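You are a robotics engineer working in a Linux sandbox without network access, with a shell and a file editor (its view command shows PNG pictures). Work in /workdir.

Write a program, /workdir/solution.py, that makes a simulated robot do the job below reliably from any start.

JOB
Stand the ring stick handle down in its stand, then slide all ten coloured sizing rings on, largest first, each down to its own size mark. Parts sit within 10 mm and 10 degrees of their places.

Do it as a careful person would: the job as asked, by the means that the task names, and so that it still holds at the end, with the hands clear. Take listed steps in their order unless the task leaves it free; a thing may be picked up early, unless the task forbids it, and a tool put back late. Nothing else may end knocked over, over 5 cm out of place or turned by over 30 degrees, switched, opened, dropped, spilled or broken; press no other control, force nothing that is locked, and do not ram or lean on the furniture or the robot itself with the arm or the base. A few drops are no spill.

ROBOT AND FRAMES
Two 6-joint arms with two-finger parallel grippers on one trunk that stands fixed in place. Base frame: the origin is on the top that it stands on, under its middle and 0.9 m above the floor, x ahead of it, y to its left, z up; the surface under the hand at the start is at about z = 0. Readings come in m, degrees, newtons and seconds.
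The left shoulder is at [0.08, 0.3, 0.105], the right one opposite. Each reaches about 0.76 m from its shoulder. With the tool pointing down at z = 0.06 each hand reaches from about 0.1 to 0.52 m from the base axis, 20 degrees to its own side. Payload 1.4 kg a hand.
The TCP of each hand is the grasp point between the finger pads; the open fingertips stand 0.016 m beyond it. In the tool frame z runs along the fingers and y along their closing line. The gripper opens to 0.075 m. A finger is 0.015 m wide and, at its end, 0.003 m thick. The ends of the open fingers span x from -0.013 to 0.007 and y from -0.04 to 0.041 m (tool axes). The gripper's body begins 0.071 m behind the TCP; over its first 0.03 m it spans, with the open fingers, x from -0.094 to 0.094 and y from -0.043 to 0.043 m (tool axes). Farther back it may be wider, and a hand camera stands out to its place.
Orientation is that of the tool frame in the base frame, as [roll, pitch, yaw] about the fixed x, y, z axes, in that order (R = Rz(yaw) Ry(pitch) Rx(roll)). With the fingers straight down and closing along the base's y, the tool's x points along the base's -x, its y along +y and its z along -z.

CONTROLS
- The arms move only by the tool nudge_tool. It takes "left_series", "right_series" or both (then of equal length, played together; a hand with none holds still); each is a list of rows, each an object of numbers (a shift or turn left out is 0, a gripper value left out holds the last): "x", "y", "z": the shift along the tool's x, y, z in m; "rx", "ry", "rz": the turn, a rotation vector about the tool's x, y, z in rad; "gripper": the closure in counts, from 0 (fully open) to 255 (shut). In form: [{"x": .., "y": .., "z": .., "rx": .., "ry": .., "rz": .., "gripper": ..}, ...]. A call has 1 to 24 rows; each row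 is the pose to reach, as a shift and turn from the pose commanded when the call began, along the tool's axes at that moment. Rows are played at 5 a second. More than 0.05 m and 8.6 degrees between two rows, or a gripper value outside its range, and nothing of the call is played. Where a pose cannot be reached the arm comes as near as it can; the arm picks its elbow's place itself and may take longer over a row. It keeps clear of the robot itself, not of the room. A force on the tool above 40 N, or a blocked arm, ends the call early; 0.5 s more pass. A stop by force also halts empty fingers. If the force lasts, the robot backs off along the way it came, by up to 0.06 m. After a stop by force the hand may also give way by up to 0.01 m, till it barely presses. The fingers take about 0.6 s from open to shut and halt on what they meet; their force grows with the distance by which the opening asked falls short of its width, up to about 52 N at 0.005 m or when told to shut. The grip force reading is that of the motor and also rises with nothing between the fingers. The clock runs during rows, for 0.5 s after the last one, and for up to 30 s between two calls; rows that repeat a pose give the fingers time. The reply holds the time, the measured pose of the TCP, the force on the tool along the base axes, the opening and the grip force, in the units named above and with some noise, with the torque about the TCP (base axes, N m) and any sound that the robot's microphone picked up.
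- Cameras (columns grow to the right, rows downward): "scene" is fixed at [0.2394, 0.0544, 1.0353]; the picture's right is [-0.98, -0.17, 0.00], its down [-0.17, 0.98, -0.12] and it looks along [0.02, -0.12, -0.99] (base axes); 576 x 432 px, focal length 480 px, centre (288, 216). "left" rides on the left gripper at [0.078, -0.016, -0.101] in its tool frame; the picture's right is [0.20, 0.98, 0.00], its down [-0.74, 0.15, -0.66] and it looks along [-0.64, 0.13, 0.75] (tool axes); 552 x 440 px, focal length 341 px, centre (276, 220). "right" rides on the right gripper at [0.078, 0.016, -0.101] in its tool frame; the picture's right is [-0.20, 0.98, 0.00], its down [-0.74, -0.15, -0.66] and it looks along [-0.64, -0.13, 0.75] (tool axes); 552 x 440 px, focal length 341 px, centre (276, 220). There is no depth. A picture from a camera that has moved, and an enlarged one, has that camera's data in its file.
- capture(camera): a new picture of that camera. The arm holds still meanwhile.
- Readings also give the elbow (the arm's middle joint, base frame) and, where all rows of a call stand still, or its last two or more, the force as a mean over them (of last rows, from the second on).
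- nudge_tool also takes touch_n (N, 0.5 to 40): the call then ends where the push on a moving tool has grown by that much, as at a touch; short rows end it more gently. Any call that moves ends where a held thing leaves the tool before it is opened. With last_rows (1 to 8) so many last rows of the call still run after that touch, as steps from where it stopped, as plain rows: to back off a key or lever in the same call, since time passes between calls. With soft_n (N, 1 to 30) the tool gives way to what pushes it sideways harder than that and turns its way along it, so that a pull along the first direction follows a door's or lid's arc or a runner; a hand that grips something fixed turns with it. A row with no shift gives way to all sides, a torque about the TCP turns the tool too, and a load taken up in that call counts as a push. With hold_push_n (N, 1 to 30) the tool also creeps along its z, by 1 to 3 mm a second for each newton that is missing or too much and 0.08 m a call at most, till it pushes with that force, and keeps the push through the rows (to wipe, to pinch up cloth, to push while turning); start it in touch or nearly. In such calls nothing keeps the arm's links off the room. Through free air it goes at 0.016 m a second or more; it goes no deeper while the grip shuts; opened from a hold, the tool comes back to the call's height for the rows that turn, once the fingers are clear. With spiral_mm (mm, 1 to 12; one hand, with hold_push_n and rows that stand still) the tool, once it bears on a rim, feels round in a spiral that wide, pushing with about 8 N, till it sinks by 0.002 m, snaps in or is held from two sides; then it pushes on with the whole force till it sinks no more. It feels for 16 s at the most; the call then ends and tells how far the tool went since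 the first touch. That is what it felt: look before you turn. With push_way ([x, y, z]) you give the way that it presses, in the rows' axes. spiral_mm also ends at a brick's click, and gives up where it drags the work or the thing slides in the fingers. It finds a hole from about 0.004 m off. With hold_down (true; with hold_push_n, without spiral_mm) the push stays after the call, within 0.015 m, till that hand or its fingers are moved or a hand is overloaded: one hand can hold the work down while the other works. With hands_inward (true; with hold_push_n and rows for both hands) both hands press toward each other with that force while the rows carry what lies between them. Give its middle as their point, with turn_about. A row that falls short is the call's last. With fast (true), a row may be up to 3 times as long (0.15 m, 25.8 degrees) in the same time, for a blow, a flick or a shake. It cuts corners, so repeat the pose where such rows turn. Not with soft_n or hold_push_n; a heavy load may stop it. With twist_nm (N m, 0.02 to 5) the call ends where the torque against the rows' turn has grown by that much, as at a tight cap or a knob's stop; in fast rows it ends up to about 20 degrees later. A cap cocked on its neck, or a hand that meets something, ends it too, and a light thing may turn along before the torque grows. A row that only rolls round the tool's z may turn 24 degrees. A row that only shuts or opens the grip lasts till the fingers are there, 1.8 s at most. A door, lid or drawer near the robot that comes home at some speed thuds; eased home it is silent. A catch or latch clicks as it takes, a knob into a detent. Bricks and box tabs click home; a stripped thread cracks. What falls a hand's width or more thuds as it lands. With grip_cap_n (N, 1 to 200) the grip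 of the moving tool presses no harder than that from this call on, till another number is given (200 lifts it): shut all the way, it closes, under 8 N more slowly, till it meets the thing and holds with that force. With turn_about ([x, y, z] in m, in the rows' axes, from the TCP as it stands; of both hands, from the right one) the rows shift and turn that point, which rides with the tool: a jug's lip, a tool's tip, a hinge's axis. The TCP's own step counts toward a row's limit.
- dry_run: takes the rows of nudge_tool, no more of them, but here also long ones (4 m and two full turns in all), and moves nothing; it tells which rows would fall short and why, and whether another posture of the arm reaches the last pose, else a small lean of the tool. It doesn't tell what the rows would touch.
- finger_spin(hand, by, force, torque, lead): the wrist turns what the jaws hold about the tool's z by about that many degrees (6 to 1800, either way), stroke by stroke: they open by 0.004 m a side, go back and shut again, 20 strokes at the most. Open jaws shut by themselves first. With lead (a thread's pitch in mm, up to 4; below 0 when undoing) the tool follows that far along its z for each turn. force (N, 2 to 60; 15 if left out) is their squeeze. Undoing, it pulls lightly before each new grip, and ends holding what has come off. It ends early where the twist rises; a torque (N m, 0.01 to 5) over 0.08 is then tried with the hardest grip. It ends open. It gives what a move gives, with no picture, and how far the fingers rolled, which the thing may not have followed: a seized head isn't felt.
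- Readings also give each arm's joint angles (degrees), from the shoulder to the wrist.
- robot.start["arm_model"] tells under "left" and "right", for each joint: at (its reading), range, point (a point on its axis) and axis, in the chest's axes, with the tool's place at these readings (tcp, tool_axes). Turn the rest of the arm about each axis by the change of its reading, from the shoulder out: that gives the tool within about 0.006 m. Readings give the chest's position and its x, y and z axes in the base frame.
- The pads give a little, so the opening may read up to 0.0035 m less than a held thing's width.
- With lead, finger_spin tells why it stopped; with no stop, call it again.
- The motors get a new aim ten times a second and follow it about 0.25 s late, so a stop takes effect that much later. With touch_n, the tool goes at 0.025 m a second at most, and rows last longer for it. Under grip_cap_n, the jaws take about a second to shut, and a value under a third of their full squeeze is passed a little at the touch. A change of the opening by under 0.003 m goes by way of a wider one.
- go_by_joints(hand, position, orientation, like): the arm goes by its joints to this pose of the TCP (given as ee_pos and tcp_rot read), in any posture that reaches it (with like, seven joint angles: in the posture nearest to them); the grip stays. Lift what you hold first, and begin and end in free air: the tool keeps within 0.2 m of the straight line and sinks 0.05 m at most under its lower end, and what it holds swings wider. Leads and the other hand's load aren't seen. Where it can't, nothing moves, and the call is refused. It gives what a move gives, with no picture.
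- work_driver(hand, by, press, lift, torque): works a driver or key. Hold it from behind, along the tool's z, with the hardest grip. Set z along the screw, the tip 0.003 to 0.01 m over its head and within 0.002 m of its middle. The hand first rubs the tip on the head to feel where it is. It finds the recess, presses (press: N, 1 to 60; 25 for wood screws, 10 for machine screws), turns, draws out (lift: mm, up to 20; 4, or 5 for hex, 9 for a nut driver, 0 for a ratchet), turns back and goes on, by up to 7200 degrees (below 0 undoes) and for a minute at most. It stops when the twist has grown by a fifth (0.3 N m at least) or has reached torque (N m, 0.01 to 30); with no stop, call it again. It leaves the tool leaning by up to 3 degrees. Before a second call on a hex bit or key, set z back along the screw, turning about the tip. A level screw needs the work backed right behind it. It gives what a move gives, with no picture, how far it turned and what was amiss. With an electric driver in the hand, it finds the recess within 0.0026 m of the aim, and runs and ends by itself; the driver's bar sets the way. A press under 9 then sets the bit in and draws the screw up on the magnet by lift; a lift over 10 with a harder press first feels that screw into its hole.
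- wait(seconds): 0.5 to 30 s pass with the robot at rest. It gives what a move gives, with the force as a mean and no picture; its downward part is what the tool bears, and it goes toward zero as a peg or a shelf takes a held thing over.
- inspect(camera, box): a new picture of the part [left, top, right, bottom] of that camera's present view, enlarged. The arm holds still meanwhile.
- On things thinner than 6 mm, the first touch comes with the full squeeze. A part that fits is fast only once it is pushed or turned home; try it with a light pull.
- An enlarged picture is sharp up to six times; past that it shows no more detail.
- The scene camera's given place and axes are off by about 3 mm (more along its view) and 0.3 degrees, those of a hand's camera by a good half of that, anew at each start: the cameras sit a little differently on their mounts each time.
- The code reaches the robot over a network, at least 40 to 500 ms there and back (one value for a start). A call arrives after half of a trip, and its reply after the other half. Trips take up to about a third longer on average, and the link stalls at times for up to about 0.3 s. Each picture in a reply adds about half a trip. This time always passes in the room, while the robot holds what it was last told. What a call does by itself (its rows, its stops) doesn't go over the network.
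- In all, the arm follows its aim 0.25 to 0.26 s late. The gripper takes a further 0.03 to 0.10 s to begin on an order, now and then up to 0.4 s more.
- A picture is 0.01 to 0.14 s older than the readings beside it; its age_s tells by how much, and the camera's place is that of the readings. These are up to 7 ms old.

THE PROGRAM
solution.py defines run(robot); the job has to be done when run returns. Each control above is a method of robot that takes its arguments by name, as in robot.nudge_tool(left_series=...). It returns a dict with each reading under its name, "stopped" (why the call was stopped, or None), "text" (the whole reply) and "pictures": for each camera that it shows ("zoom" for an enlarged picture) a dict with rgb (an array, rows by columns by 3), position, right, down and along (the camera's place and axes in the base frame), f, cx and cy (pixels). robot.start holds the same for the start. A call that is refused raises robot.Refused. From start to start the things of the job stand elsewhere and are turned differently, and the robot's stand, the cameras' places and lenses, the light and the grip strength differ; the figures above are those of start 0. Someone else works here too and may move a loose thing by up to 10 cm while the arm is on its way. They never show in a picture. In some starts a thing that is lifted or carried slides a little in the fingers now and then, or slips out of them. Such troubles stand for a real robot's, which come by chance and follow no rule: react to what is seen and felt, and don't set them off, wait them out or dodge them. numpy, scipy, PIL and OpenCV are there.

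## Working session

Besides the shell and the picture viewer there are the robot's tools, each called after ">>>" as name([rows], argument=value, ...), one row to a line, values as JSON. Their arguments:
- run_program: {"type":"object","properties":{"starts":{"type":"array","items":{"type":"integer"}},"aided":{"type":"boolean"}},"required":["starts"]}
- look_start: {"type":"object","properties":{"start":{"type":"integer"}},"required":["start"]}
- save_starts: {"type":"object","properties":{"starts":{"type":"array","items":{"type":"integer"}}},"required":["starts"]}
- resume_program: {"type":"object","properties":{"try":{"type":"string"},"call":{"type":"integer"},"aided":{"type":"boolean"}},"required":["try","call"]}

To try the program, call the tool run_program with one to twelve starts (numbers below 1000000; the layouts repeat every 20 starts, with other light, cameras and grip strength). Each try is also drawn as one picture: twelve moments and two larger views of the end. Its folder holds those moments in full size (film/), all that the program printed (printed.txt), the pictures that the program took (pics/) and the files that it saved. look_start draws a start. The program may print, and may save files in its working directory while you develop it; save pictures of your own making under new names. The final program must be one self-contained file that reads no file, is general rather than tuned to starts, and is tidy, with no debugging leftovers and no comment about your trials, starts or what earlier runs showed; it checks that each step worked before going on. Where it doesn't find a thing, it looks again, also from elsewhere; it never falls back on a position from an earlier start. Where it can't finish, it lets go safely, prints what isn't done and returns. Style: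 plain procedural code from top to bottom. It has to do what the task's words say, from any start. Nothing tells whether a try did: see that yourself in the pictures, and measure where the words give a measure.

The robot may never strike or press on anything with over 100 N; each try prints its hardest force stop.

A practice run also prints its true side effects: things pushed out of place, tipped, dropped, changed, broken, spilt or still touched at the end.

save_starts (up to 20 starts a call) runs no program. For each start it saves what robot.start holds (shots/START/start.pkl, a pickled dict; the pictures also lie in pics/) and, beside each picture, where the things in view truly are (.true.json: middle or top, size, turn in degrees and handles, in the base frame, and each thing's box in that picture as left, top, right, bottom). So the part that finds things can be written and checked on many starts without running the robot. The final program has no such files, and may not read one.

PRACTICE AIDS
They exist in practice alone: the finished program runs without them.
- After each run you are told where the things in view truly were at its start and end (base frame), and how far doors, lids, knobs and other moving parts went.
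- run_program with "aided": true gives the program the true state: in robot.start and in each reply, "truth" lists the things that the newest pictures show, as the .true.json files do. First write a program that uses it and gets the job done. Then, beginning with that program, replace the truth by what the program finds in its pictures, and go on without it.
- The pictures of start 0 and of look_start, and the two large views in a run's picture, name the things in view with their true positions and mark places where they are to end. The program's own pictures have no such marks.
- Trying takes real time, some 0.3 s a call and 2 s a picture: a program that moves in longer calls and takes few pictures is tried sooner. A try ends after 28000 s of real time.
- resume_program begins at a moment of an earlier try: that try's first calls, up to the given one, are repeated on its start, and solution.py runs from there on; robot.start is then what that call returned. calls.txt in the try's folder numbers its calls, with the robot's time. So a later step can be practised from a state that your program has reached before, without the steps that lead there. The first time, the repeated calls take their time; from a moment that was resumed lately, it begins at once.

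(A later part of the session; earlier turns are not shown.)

```bash
cd /workdir && cmp solution.py final.py && cmp solution.py final_050.py && wc solution.py && ls runs | tail -15
```

```text
 2032 12903 99025 solution.py
048_start198
049_start160
049_start163
049_start165
049_start171
050_start212
050_start213
050_start214
050_start215
050_start216
050_start217
050_start218
050_start219
050_start220
050_start221
```

>>> run_program(starts=[222,223,224,225,226,227,228,229,230,231])

```text
start 222: the program ran to its end; ended at 1236 s after 665 calls; force stops 0; side effects: none; picture: runs/051_start222/film.png
truly, at the start (base frame, m): ring stick stand middle [0.354, 0.066, 0.03], turned 84.0 degrees; ring stick middle [0.487, -0.336, 0.01], turned 90.0 degrees; black sizing ring middle [0.204, -0.04, 0.01], turned 132.0 degrees; blue sizing ring middle [0.399, -0.109, 0.004], turned 125.0 degrees; purple sizing ring middle [0.321, -0.283, 0.004], turned -50.0 degrees; green sizing ring middle [0.478, -0.233, 0.004], turned -65.0 degrees; teal sizing ring middle [0.425, -0.158, 0.004], turned 74.0 degrees; white sizing ring middle [0.423, -0.668, 0.004], turned 141.0 degrees; orange sizing ring middle [0.509, -0.435, 0.004], turned 31.0 degrees; yellow sizing ring middle [0.251, -0.229, 0.009], turned 36.0 degrees; red sizing ring middle [0.417, -0.51, 0.004], turned -41.0 degrees; pink sizing ring middle [0.416, -0.282, 0.004], turned 121.0 degrees; green ring box lid middle [0.42, 0.34, 0.032], turned to -0.0 degrees (shut 0.0, open 95.0); ring box middle [0.42, 0.34, 0.012], turned -90.0 degrees; steel bench block middle [0.33, 0.2, 0.01], turned -82.0 degrees; wrapped bead ring middle [0.455, 0.187, 0.004], turned -90.0 degrees
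truly, at the end (base frame, m): ring stick stand middle [0.354, 0.066, 0.03], turned 84.0 degrees; ring stick middle [0.354, 0.066, 0.157], turned -106.0 degrees; black sizing ring middle [0.354, 0.067, 0.179], turned 156.0 degrees; blue sizing ring middle [0.354, 0.067, 0.124], turned 126.0 degrees; purple sizing ring middle [0.354, 0.066, 0.22], turned -24.0 degrees; green sizing ring middle [0.354, 0.066, 0.152], turned -24.0 degrees; teal sizing ring middle [0.354, 0.066, 0.249], turned 85.0 degrees; white sizing ring middle [0.354, 0.066, 0.206], turned -114.0 degrees; orange sizing ring middle [0.354, 0.066, 0.137], turned 96.0 degrees; yellow sizing ring middle [0.354, 0.066, 0.234], turned 96.0 degrees; red sizing ring middle [0.354, 0.067, 0.193], turned 36.0 degrees; pink sizing ring middle [0.354, 0.067, 0.166], turned 171.0 degrees; ring size board middle [0.226, -0.465, 0.003], turned -90.0 degrees; rawhide mallet middle [0.263, 0.391, 0.019], turned 86.0 degrees
truly, parts that move: green ring box lid turns from 0 (shut) to 95 (open) degrees: -0 at the start, -0 to -0 on the way, -0 at the end; wire nippers handle turns from 20 (shut) to 0 (open) degrees: 20 at the start, 20 to 20 on the way, 20 at the end; chain-nose pliers handle turns from 34 (shut) to 0 (open) degrees: 34 at the start, 34 to 34 on the way, 34 at the end

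start 223: the program ran to its end; ended at 1363 s after 639 calls; force stops 0; side effects: none; picture: runs/051_start223/film.png
truly, at the start (base frame, m): ring stick stand middle [0.296, 0.023, 0.03], turned -167.0 degrees; ring stick middle [0.437, -0.136, 0.01], turned 90.0 degrees; black sizing ring middle [0.424, -0.024, 0.004], turned -4.0 degrees; blue sizing ring middle [0.269, 0.206, 0.004], turned 33.0 degrees; purple sizing ring middle [0.407, 0.054, 0.004], turned -176.0 degrees; green sizing ring middle [0.281, 0.126, 0.004], turned -23.0 degrees; teal sizing ring middle [0.152, 0.066, 0.01], turned -114.0 degrees; white sizing ring middle [0.254, -0.082, 0.004], turned -146.0 degrees; orange sizing ring middle [0.497, -0.022, 0.004], turned -93.0 degrees; yellow sizing ring middle [0.209, -0.062, 0.01], turned 34.0 degrees; red sizing ring middle [0.35, -0.296, 0.004], turned -165.0 degrees; pink sizing ring middle [0.215, -0.387, 0.01], turned -104.0 degrees; brass wire spool middle [0.452, 0.27, 0.011], turned -90.0 degrees; wrapped bead ring middle [0.405, 0.387, 0.004], turned -90.0 degrees; wire tail middle [0.431, 0.378, 0.0], turned -90.0 degrees; brass wire middle [0.525, -0.28, 0.001]
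truly, at the end (base frame, m): ring stick stand middle [0.296, 0.023, 0.03], turned -167.0 degrees; ring stick middle [0.297, 0.023, 0.157], turned -103.0 degrees; black sizing ring middle [0.297, 0.023, 0.178], turned 10.0 degrees; blue sizing ring middle [0.297, 0.023, 0.126], turned 25.0 degrees; purple sizing ring middle [0.297, 0.023, 0.22], turned 175.0 degrees; green sizing ring middle [0.297, 0.023, 0.152], turned -35.0 degrees; teal sizing ring middle [0.297, 0.023, 0.248], turned -139.0 degrees; white sizing ring middle [0.297, 0.023, 0.207], turned -140.0 degrees; orange sizing ring middle [0.297, 0.023, 0.138], turned -80.0 degrees; yellow sizing ring middle [0.297, 0.023, 0.234], turned 55.0 degrees; red sizing ring middle [0.297, 0.023, 0.192], turned -110.0 degrees; pink sizing ring middle [0.297, 0.023, 0.167], turned 10.0 degrees; rawhide mallet middle [0.213, 0.591, 0.019], turned 86.0 degrees; ring size board middle [0.215, -0.333, 0.003], turned -106.0 degrees; steel bench block middle [0.28, 0.4, 0.01], turned -82.0 degrees; bench brush middle [0.291, -0.712, 0.008], turned 5.0 degrees
truly, parts that move: chain-nose pliers handle turns from 34 (shut) to 0 (open) degrees: 34 at the start, 34 to 34 on the way, 34 at the end; green ring box lid turns from 0 (shut) to 95 (open) degrees: -0 at the start, -0 to -0 on the way, -0 at the end; wire nippers handle turns from 20 (shut) to 0 (open) degrees: 20 at the start, 20 to 20 on the way, 20 at the end

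start 224: the program ran to its end; ended at 1125 s after 666 calls; force stops 0; side effects: none; picture: runs/051_start224/film.png
truly, at the start (base frame, m): ring stick stand middle [0.341, 0.127, 0.03], turned -100.0 degrees; ring stick middle [0.487, -0.086, 0.01], turned 90.0 degrees; black sizing ring middle [0.228, 0.243, 0.008], turned -68.0 degrees; blue sizing ring middle [0.325, -0.172, 0.004], turned -118.0 degrees; purple sizing ring middle [0.513, -0.041, 0.004], turned 76.0 degrees; green sizing ring middle [0.455, 0.194, 0.004], turned -167.0 degrees; teal sizing ring middle [0.218, -0.331, 0.01], turned -171.0 degrees; white sizing ring middle [0.205, -0.171, 0.01], turned 19.0 degrees; orange sizing ring middle [0.454, -0.303, 0.004], turned 86.0 degrees; yellow sizing ring middle [0.348, -0.273, 0.004], turned 6.0 degrees; red sizing ring middle [0.308, -0.01, 0.004], turned 85.0 degrees; pink sizing ring middle [0.267, -0.068, 0.004], turned 113.0 degrees; brass wire spool middle [0.502, 0.32, 0.011], turned -90.0 degrees; wrapped bead ring middle [0.455, 0.437, 0.004], turned -90.0 degrees; wire nippers handle middle [0.555, 0.226, 0.007], turned to 20.0 degrees (shut 20.0, open 0.0); steel bench block middle [0.33, 0.45, 0.01], turned -82.0 degrees
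truly, at the end (base frame, m): ring stick stand middle [0.341, 0.127, 0.03], turned -100.0 degrees; ring stick middle [0.341, 0.127, 0.157], turned 23.0 degrees; black sizing ring middle [0.341, 0.127, 0.179], turned -104.0 degrees; blue sizing ring middle [0.341, 0.127, 0.124], turned -89.0 degrees; purple sizing ring middle [0.341, 0.127, 0.22], turned 106.0 degrees; green sizing ring middle [0.341, 0.127, 0.153], turned 166.0 degrees; teal sizing ring middle [0.341, 0.127, 0.25], turned -110.0 degrees; white sizing ring middle [0.341, 0.127, 0.207], turned 60.0 degrees; orange sizing ring middle [0.341, 0.127, 0.138], turned 136.0 degrees; yellow sizing ring middle [0.341, 0.127, 0.236], turned 37.0 degrees; red sizing ring middle [0.341, 0.127, 0.193], turned 106.0 degrees; pink sizing ring middle [0.341, 0.127, 0.165], turned 136.0 degrees; ring size board middle [0.205, -0.247, 0.003], turned -98.0 degrees
truly, parts that move: wire nippers handle turns from 20 (shut) to 0 (open) degrees: 20 at the start, 20 to 20 on the way, 20 at the end; chain-nose pliers handle turns from 34 (shut) to 0 (open) degrees: 34 at the start, 34 to 34 on the way, 34 at the end; green ring box lid turns from 0 (shut) to 95 (open) degrees: -0 at the start, -0 to -0 on the way, -0 at the end

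start 225: the program ran to its end; ended at 1146 s after 625 calls; force stops 0; side effects: none; picture: runs/051_start225/film.png
truly, at the start (base frame, m): ring stick stand middle [0.372, -0.141, 0.03], turned 105.0 degrees; ring stick middle [0.437, 0.014, 0.01], turned 90.0 degrees; black sizing ring middle [0.291, 0.409, 0.004], turned -161.0 degrees; blue sizing ring middle [0.279, 0.094, 0.004], turned 175.0 degrees; purple sizing ring middle [0.342, -0.029, 0.004], turned 56.0 degrees; green sizing ring middle [0.226, 0.005, 0.004], turned -1.0 degrees; teal sizing ring middle [0.507, 0.088, 0.004], turned -33.0 degrees; white sizing ring middle [0.462, 0.111, 0.004], turned 3.0 degrees; orange sizing ring middle [0.4, -0.041, 0.004], turned -8.0 degrees; yellow sizing ring middle [0.339, 0.156, 0.004], turned -5.0 degrees; red sizing ring middle [0.264, 0.151, 0.004], turned 93.0 degrees; pink sizing ring middle [0.198, -0.116, 0.01], turned -147.0 degrees; wire nippers handle middle [0.505, 0.326, 0.007], turned to 20.0 degrees (shut 20.0, open 0.0); stone bead middle [0.457, 0.178, 0.003], turned -94.0 degrees; wire nippers middle [0.525, 0.295, 0.007], turned -142.0 degrees; brass wire spool middle [0.452, 0.42, 0.011], turned -90.0 degrees
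truly, at the end (base frame, m): ring stick stand middle [0.372, -0.141, 0.03], turned 105.0 degrees; ring stick middle [0.372, -0.14, 0.157], turned -10.0 degrees; black sizing ring middle [0.372, -0.14, 0.179], turned 118.0 degrees; blue sizing ring middle [0.372, -0.14, 0.125], turned 133.0 degrees; purple sizing ring middle [0.372, -0.14, 0.221], turned 43.0 degrees; green sizing ring middle [0.373, -0.14, 0.152], turned -32.0 degrees; teal sizing ring middle [0.373, -0.14, 0.248], turned -47.0 degrees; white sizing ring middle [0.373, -0.14, 0.207], turned -17.0 degrees; orange sizing ring middle [0.372, -0.14, 0.137], turned 13.0 degrees; yellow sizing ring middle [0.373, -0.14, 0.234], turned -33.0 degrees; red sizing ring middle [0.373, -0.14, 0.193], turned 43.0 degrees; pink sizing ring middle [0.372, -0.14, 0.165], turned 163.0 degrees; steel bench block middle [0.28, 0.55, 0.01], turned -82.0 degrees; polishing cloth middle [0.294, -0.706, 0.009], its own corners [[0.23, -0.656, 0.005], [0.227, -0.738, 0.001], [0.375, -0.771, 0.001], [0.338, -0.621, 0.001]], 67% lying open; rawhide mallet middle [0.213, 0.741, 0.019], turned 86.0 degrees; ring size board middle [0.176, 0.215, 0.003], turned -90.0 degrees
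truly, parts that move: wire nippers handle turns from 20 (shut) to 0 (open) degrees: 20 at the start, 20 to 20 on the way, 20 at the end; chain-nose pliers handle turns from 34 (shut) to 0 (open) degrees: 34 at the start, 34 to 34 on the way, 34 at the end; green ring box lid turns from 0 (shut) to 95 (open) degrees: -0 at the start, -0 to -0 on the way, -0 at the end

start 226: the program ran to its end; ended at 1207 s after 700 calls; force stops 0; side effects: none; picture: runs/051_start226/film.png
truly, at the start (base frame, m): ring stick stand middle [0.581, 0.204, 0.03], turned 172.0 degrees; ring stick middle [0.487, 0.064, 0.01], turned 90.0 degrees; black sizing ring middle [0.218, 0.094, 0.004], turned 50.0 degrees; blue sizing ring middle [0.344, 0.415, 0.004], turned -140.0 degrees; purple sizing ring middle [0.332, -0.005, 0.004], turned 112.0 degrees; green sizing ring middle [0.396, 0.007, 0.004], turned 93.0 degrees; white sizing ring middle [0.388, -0.101, 0.004], turned -79.0 degrees; orange sizing ring middle [0.438, -0.002, 0.004], turned 89.0 degrees; yellow sizing ring middle [0.289, 0.016, 0.004], turned -139.0 degrees; red sizing ring middle [0.392, 0.113, 0.004], turned -144.0 degrees; pink sizing ring middle [0.313, 0.08, 0.004], turned 95.0 degrees; stone bead middle [0.507, 0.228, 0.003], turned -94.0 degrees; ring size board middle [0.226, 0.265, 0.003], turned -90.0 degrees; wire nippers handle middle [0.555, 0.376, 0.007], turned to 20.0 degrees (shut 20.0, open 0.0); wire nippers middle [0.575, 0.345, 0.007], turned -142.0 degrees; chain-nose pliers handle middle [0.584, -0.251, 0.005], turned to 34.0 degrees (shut 34.0, open 0.0)
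truly, at the end (base frame, m): ring stick stand middle [0.581, 0.204, 0.03], turned 172.0 degrees; ring stick middle [0.581, 0.204, 0.157], turned -52.0 degrees; black sizing ring middle [0.581, 0.204, 0.181], turned 90.0 degrees; blue sizing ring middle [0.581, 0.204, 0.124], turned -179.0 degrees; purple sizing ring middle [0.581, 0.204, 0.221], turned 151.0 degrees; green sizing ring middle [0.581, 0.204, 0.151], turned 121.0 degrees; teal sizing ring middle [0.581, 0.204, 0.248], turned 30.0 degrees; white sizing ring middle [0.581, 0.204, 0.208], turned -59.0 degrees; orange sizing ring middle [0.581, 0.204, 0.14], turned 121.0 degrees; yellow sizing ring middle [0.581, 0.204, 0.235], turned -107.0 degrees; red sizing ring middle [0.581, 0.204, 0.193], turned -119.0 degrees; pink sizing ring middle [0.581, 0.204, 0.165], turned 121.0 degrees; bench brush middle [0.341, -0.512, 0.008], turned 5.0 degrees; polishing cloth middle [0.344, -0.656, 0.009], its own corners [[0.28, -0.606, 0.005], [0.277, -0.688, 0.001], [0.425, -0.721, 0.001], [0.388, -0.571, 0.001]], 67% lying open; ring size board middle [0.226, 0.265, 0.003], turned -90.0 degrees
truly, parts that move: wire nippers handle turns from 20 (shut) to 0 (open) degrees: 20 at the start, 20 to 20 on the way, 20 at the end; chain-nose pliers handle turns from 34 (shut) to 0 (open) degrees: 34 at the start, 34 to 34 on the way, 34 at the end

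start 227: the program ran to its end; ended at 1381 s after 762 calls; force stops 0; side effects: none; picture: runs/051_start227/film.png
truly, at the start (base frame, m): ring stick stand middle [0.347, 0.084, 0.03], turned -137.0 degrees; ring stick middle [0.437, -0.086, 0.01], turned 90.0 degrees; black sizing ring middle [0.152, 0.222, 0.01], turned 81.0 degrees; blue sizing ring middle [0.356, 0.2, 0.004], turned -87.0 degrees; purple sizing ring middle [0.379, -0.011, 0.004], turned 15.0 degrees; green sizing ring middle [0.335, 0.31, 0.004], turned -21.0 degrees; teal sizing ring middle [0.318, -0.031, 0.004], turned 157.0 degrees; white sizing ring middle [0.294, 0.176, 0.004], turned -171.0 degrees; orange sizing ring middle [0.268, -0.14, 0.004], turned 118.0 degrees; yellow sizing ring middle [0.349, -0.194, 0.004], turned -83.0 degrees; red sizing ring middle [0.36, -0.284, 0.004], turned -45.0 degrees; pink sizing ring middle [0.248, -0.357, 0.004], turned -118.0 degrees; brass wire spool middle [0.452, 0.32, 0.011], turned -90.0 degrees; wire nippers handle middle [0.505, 0.226, 0.007], turned to 20.0 degrees (shut 20.0, open 0.0); wrapped bead ring middle [0.405, 0.437, 0.004], turned -90.0 degrees; wire tail middle [0.431, 0.428, 0.0], turned -90.0 degrees
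truly, at the end (base frame, m): ring stick stand middle [0.347, 0.084, 0.03], turned -137.0 degrees; ring stick middle [0.347, 0.084, 0.157], turned 169.0 degrees; black sizing ring middle [0.347, 0.084, 0.18], turned -19.0 degrees; blue sizing ring middle [0.347, 0.084, 0.125], turned -109.0 degrees; purple sizing ring middle [0.347, 0.084, 0.22], turned -19.0 degrees; green sizing ring middle [0.347, 0.084, 0.153], turned -49.0 degrees; teal sizing ring middle [0.347, 0.084, 0.248], turned 176.0 degrees; white sizing ring middle [0.347, 0.084, 0.208], turned -169.0 degrees; orange sizing ring middle [0.347, 0.084, 0.138], turned 146.0 degrees; yellow sizing ring middle [0.347, 0.084, 0.234], turned -49.0 degrees; red sizing ring middle [0.347, 0.084, 0.192], turned -19.0 degrees; pink sizing ring middle [0.347, 0.084, 0.165], turned -19.0 degrees; steel bench block middle [0.28, 0.45, 0.01], turned -82.0 degrees; ring size board middle [0.176, -0.215, 0.003], turned -90.0 degrees; wrapped bead ring middle [0.405, 0.437, 0.004], turned -90.0 degrees; polishing cloth middle [0.294, -0.806, 0.009], its own corners [[0.23, -0.756, 0.005], [0.227, -0.838, 0.001], [0.375, -0.871, 0.001], [0.338, -0.721, 0.001]], 67% lying open
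truly, parts that move: wire nippers handle turns from 20 (shut) to 0 (open) degrees: 20 at the start, 20 to 20 on the way, 20 at the end; chain-nose pliers handle turns from 34 (shut) to 0 (open) degrees: 34 at the start, 34 to 34 on the way, 34 at the end

start 228: the program ran to its end; ended at 1302 s after 712 calls; force stops 0; side effects: none; picture: runs/051_start228/film.png
truly, at the start (base frame, m): ring stick stand middle [0.309, 0.027, 0.03], turned 129.0 degrees; ring stick middle [0.437, -0.086, 0.01], turned 90.0 degrees; black sizing ring middle [0.289, 0.127, 0.004], turned 15.0 degrees; blue sizing ring middle [0.201, -0.146, 0.01], turned -67.0 degrees; purple sizing ring middle [0.407, 0.071, 0.004], turned -107.0 degrees; green sizing ring middle [0.409, 0.013, 0.004], turned -109.0 degrees; teal sizing ring middle [0.264, 0.202, 0.004], turned -112.0 degrees; white sizing ring middle [0.19, -0.059, 0.004], turned 123.0 degrees; orange sizing ring middle [0.307, -0.197, 0.004], turned -148.0 degrees; yellow sizing ring middle [0.268, -0.312, 0.004], turned 47.0 degrees; red sizing ring middle [0.373, -0.135, 0.004], turned 22.0 degrees; pink sizing ring middle [0.359, -0.198, 0.004], turned -112.0 degrees; brass wire spool middle [0.452, 0.32, 0.011], turned -90.0 degrees; wire nippers handle middle [0.505, 0.226, 0.007], turned to 20.0 degrees (shut 20.0, open 0.0); wrapped bead ring middle [0.405, 0.437, 0.004], turned -90.0 degrees; wire tail middle [0.431, 0.428, 0.0], turned -90.0 degrees
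truly, at the end (base frame, m): ring stick stand middle [0.309, 0.027, 0.03], turned 129.0 degrees; ring stick middle [0.309, 0.027, 0.157], turned 16.0 degrees; black sizing ring middle [0.309, 0.027, 0.18], turned -6.0 degrees; blue sizing ring middle [0.309, 0.027, 0.124], turned -36.0 degrees; purple sizing ring middle [0.309, 0.027, 0.221], turned -111.0 degrees; green sizing ring middle [0.309, 0.027, 0.152], turned -111.0 degrees; teal sizing ring middle [0.309, 0.027, 0.247], turned -126.0 degrees; white sizing ring middle [0.309, 0.027, 0.209], turned 145.0 degrees; orange sizing ring middle [0.309, 0.027, 0.139], turned -126.0 degrees; yellow sizing ring middle [0.309, 0.027, 0.233], turned 69.0 degrees; red sizing ring middle [0.309, 0.027, 0.193], turned 39.0 degrees; pink sizing ring middle [0.309, 0.027, 0.168], turned -125.0 degrees; rawhide mallet middle [0.213, 0.641, 0.019], turned 86.0 degrees; steel bench block middle [0.28, 0.45, 0.01], turned -82.0 degrees; ring size board middle [0.176, -0.215, 0.003], turned -90.0 degrees; polishing cloth middle [0.294, -0.806, 0.009], its own corners [[0.23, -0.756, 0.005], [0.227, -0.838, 0.001], [0.375, -0.871, 0.001], [0.338, -0.721, 0.001]], 67% lying open
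truly, parts that move: wire nippers handle turns from 20 (shut) to 0 (open) degrees: 20 at the start, 20 to 20 on the way, 20 at the end; chain-nose pliers handle turns from 34 (shut) to 0 (open) degrees: 34 at the start, 34 to 34 on the way, 34 at the end

start 229: the program ran to its end; ended at 1068 s after 629 calls; force stops 0; side effects: none; picture: runs/051_start229/film.png
truly, at the start (base frame, m): ring stick stand middle [0.364, -0.022, 0.03], turned -175.0 degrees; ring stick middle [0.487, -0.236, 0.01], turned 90.0 degrees; black sizing ring middle [0.324, -0.17, 0.004], turned 149.0 degrees; blue sizing ring middle [0.337, 0.082, 0.004], turned -29.0 degrees; purple sizing ring middle [0.219, -0.197, 0.004], turned 2.0 degrees; green sizing ring middle [0.44, -0.383, 0.004], turned -155.0 degrees; teal sizing ring middle [0.208, 0.083, 0.01], turned -76.0 degrees; white sizing ring middle [0.446, -0.02, 0.004], turned -46.0 degrees; orange sizing ring middle [0.348, -0.312, 0.004], turned -80.0 degrees; yellow sizing ring middle [0.405, -0.187, 0.004], turned -23.0 degrees; red sizing ring middle [0.263, -0.202, 0.004], turned -53.0 degrees; pink sizing ring middle [0.38, -0.487, 0.004], turned -153.0 degrees; wrapped bead ring middle [0.455, 0.287, 0.004], turned -90.0 degrees; steel bench block middle [0.33, 0.3, 0.01], turned -82.0 degrees; wire tail middle [0.481, 0.278, 0.0], turned -90.0 degrees; green ring box lid middle [0.42, 0.44, 0.032], turned to -0.0 degrees (shut 0.0, open 95.0)
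truly, at the end (base frame, m): ring stick stand middle [0.364, -0.022, 0.03], turned -175.0 degrees; ring stick middle [0.364, -0.022, 0.157], turned -117.0 degrees; black sizing ring middle [0.365, -0.022, 0.179], turned 161.0 degrees; blue sizing ring middle [0.364, -0.022, 0.124], turned -34.0 degrees; purple sizing ring middle [0.364, -0.023, 0.22], turned 26.0 degrees; green sizing ring middle [0.365, -0.022, 0.152], turned -94.0 degrees; teal sizing ring middle [0.365, -0.022, 0.25], turned -103.0 degrees; white sizing ring middle [0.364, -0.022, 0.206], turned 26.0 degrees; orange sizing ring middle [0.365, -0.022, 0.138], turned -34.0 degrees; yellow sizing ring middle [0.365, -0.022, 0.235], turned -4.0 degrees; red sizing ring middle [0.364, -0.022, 0.193], turned -34.0 degrees; pink sizing ring middle [0.365, -0.022, 0.165], turned -79.0 degrees; rawhide mallet middle [0.263, 0.491, 0.019], turned 86.0 degrees; ring size board middle [0.226, -0.365, 0.003], turned -90.0 degrees; green ring box lid middle [0.42, 0.44, 0.032], turned to -0.0 degrees (shut 0.0, open 95.0); steel bench block middle [0.33, 0.3, 0.01], turned -82.0 degrees
truly, parts that move: green ring box lid turns from 0 (shut) to 95 (open) degrees: -0 at the start, -0 to -0 on the way, -0 at the end; wire nippers handle turns from 20 (shut) to 0 (open) degrees: 20 at the start, 20 to 20 on the way, 20 at the end; chain-nose pliers handle turns from 34 (shut) to 0 (open) degrees: 34 at the start, 34 to 34 on the way, 34 at the end

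start 230: the program ran to its end; ended at 1095 s after 647 calls; force stops 0; side effects: none; picture: runs/051_start230/film.png
truly, at the start (base frame, m): ring stick stand middle [0.395, -0.109, 0.03], turned 104.0 degrees; ring stick middle [0.437, 0.064, 0.01], turned 90.0 degrees; black sizing ring middle [0.466, 0.156, 0.004], turned -72.0 degrees; blue sizing ring middle [0.281, 0.356, 0.004], turned 172.0 degrees; purple sizing ring middle [0.283, 0.211, 0.004], turned 6.0 degrees; green sizing ring middle [0.198, 0.257, 0.01], turned -11.0 degrees; teal sizing ring middle [0.266, 0.407, 0.004], turned -85.0 degrees; white sizing ring middle [0.403, 0.222, 0.004], turned 15.0 degrees; orange sizing ring middle [0.263, -0.238, 0.004], turned -178.0 degrees; red sizing ring middle [0.22, -0.187, 0.01], turned 127.0 degrees; pink sizing ring middle [0.158, 0.116, 0.01], turned -51.0 degrees; stone bead middle [0.457, 0.228, 0.003], turned -94.0 degrees; wire nippers handle middle [0.505, 0.376, 0.007], turned to 20.0 degrees (shut 20.0, open 0.0); wire nippers middle [0.525, 0.345, 0.007], turned -142.0 degrees; chain-nose pliers handle middle [0.534, -0.251, 0.005], turned to 34.0 degrees (shut 34.0, open 0.0); chain-nose pliers middle [0.535, -0.292, 0.005], turned -170.0 degrees
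truly, at the end (base frame, m): ring stick stand middle [0.395, -0.109, 0.03], turned 104.0 degrees; ring stick middle [0.396, -0.109, 0.157], turned -8.0 degrees; black sizing ring middle [0.396, -0.109, 0.178], turned -91.0 degrees; blue sizing ring middle [0.396, -0.109, 0.126], turned 89.0 degrees; purple sizing ring middle [0.396, -0.109, 0.221], turned -31.0 degrees; green sizing ring middle [0.396, -0.109, 0.152], turned -61.0 degrees; teal sizing ring middle [0.396, -0.109, 0.247], turned 179.0 degrees; white sizing ring middle [0.396, -0.109, 0.206], turned -16.0 degrees; orange sizing ring middle [0.396, -0.109, 0.139], turned -136.0 degrees; yellow sizing ring middle [0.396, -0.109, 0.236], turned -131.0 degrees; red sizing ring middle [0.396, -0.109, 0.193], turned 149.0 degrees; pink sizing ring middle [0.396, -0.109, 0.165], turned -106.0 degrees; steel bench block middle [0.28, 0.6, 0.01], turned -82.0 degrees; polishing cloth middle [0.294, -0.656, 0.009], its own corners [[0.23, -0.606, 0.005], [0.227, -0.688, 0.001], [0.375, -0.721, 0.001], [0.338, -0.571, 0.001]], 67% lying open; ring size board middle [0.182, 0.248, 0.003], turned -88.0 degrees; wrapped bead ring middle [0.405, 0.587, 0.004], turned -90.0 degrees
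truly, parts that move: wire nippers handle turns from 20 (shut) to 0 (open) degrees: 20 at the start, 20 to 20 on the way, 20 at the end; chain-nose pliers handle turns from 34 (shut) to 0 (open) degrees: 34 at the start, 34 to 34 on the way, 34 at the end

start 231: the program ran to its end; ended at 1082 s after 640 calls; force stops 0; side effects: none; picture: runs/051_start231/film.png
truly, at the start (base frame, m): ring stick stand middle [0.385, 0.271, 0.03], turned 8.0 degrees; ring stick middle [0.487, 0.064, 0.01], turned 90.0 degrees; black sizing ring middle [0.263, 0.36, 0.01], turned -121.0 degrees; blue sizing ring middle [0.449, 0.167, 0.004], turned -137.0 degrees; green sizing ring middle [0.237, 0.27, 0.01], turned -82.0 degrees; white sizing ring middle [0.415, -0.205, 0.004], turned -113.0 degrees; orange sizing ring middle [0.3, 0.049, 0.004], turned 90.0 degrees; pink sizing ring middle [0.22, 0.059, 0.01], turned 99.0 degrees; stone bead middle [0.507, 0.228, 0.003], turned -94.0 degrees; ring size board middle [0.251, 0.278, 0.003], turned -88.0 degrees; wire nippers handle middle [0.555, 0.376, 0.007], turned to 20.0 degrees (shut 20.0, open 0.0); wire nippers middle [0.575, 0.345, 0.007], turned -142.0 degrees; chain-nose pliers handle middle [0.584, -0.251, 0.005], turned to 34.0 degrees (shut 34.0, open 0.0); chain-nose pliers middle [0.585, -0.292, 0.005], turned -170.0 degrees; brass wire spool middle [0.502, 0.47, 0.011], turned -90.0 degrees; bench brush middle [0.341, -0.512, 0.008], turned 5.0 degrees
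truly, at the end (base frame, m): ring stick stand middle [0.385, 0.271, 0.03], turned 8.0 degrees; ring stick middle [0.386, 0.271, 0.157], turned -46.0 degrees; black sizing ring middle [0.386, 0.271, 0.179], turned -174.0 degrees; blue sizing ring middle [0.386, 0.271, 0.125], turned -144.0 degrees; purple sizing ring middle [0.385, 0.271, 0.22], turned 171.0 degrees; green sizing ring middle [0.385, 0.271, 0.151], turned -114.0 degrees; teal sizing ring middle [0.386, 0.271, 0.248], turned -128.0 degrees; white sizing ring middle [0.386, 0.271, 0.209], turned -56.0 degrees; orange sizing ring middle [0.385, 0.271, 0.137], turned 126.0 degrees; yellow sizing ring middle [0.385, 0.271, 0.236], turned -106.0 degrees; red sizing ring middle [0.385, 0.271, 0.193], turned 156.0 degrees; pink sizing ring middle [0.386, 0.271, 0.165], turned 156.0 degrees; steel bench block middle [0.33, 0.6, 0.01], turned -82.0 degrees; bench brush middle [0.341, -0.512, 0.008], turned 5.0 degrees; polishing cloth middle [0.344, -0.656, 0.009], its own corners [[0.28, -0.606, 0.005], [0.277, -0.688, 0.001], [0.425, -0.721, 0.001], [0.388, -0.571, 0.001]], 67% lying open; ring size board middle [0.251, 0.279, 0.003], turned -88.0 degrees
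truly, parts that move: wire nippers handle turns from 20 (shut) to 0 (open) degrees: 20 at the start, 20 to 20 on the way, 20 at the end; chain-nose pliers handle turns from 34 (shut) to 0 (open) degrees: 34 at the start, 34 to 34 on the way, 34 at the end; green ring box lid turns from 0 (shut) to 95 (open) degrees: -0 at the start, -0 to -0 on the way, -0 at the end
```

```bash
cd /workdir && for d in runs/050_* runs/051_*; do echo "== $d: $(wc -l < $d/printed.txt) lines"; cat $d/printed.txt | cut -c1-200 | head -20; done; ls runs/051_start226 runs/051_start226/film
```

```text
== runs/050_start212: 0 lines
== runs/050_start213: 0 lines
== runs/050_start214: 0 lines
== runs/050_start215: 0 lines
== runs/050_start216: 0 lines
== runs/050_start217: 0 lines
== runs/050_start218: 0 lines
== runs/050_start219: 0 lines
== runs/050_start220: 0 lines
== runs/050_start221: 0 lines
== runs/051_start222: 0 lines
== runs/051_start223: 0 lines
== runs/051_start224: 0 lines
== runs/051_start225: 0 lines
== runs/051_start226: 0 lines
== runs/051_start227: 0 lines
== runs/051_start228: 0 lines
== runs/051_start229: 0 lines
== runs/051_start230: 0 lines
== runs/051_start231: 0 lines
runs/051_start226:
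calls.txt
film
film.png
pics
printed.txt
solution.py

runs/051_start226/film:
00_0s.png
01_39s.png
02_82s.png
03_127s.png
04_189s.png
05_271s.png
06_424s.png
07_581s.png
08_757s.png
09_889s.png
10_1039s.png
11_1207s.png
```

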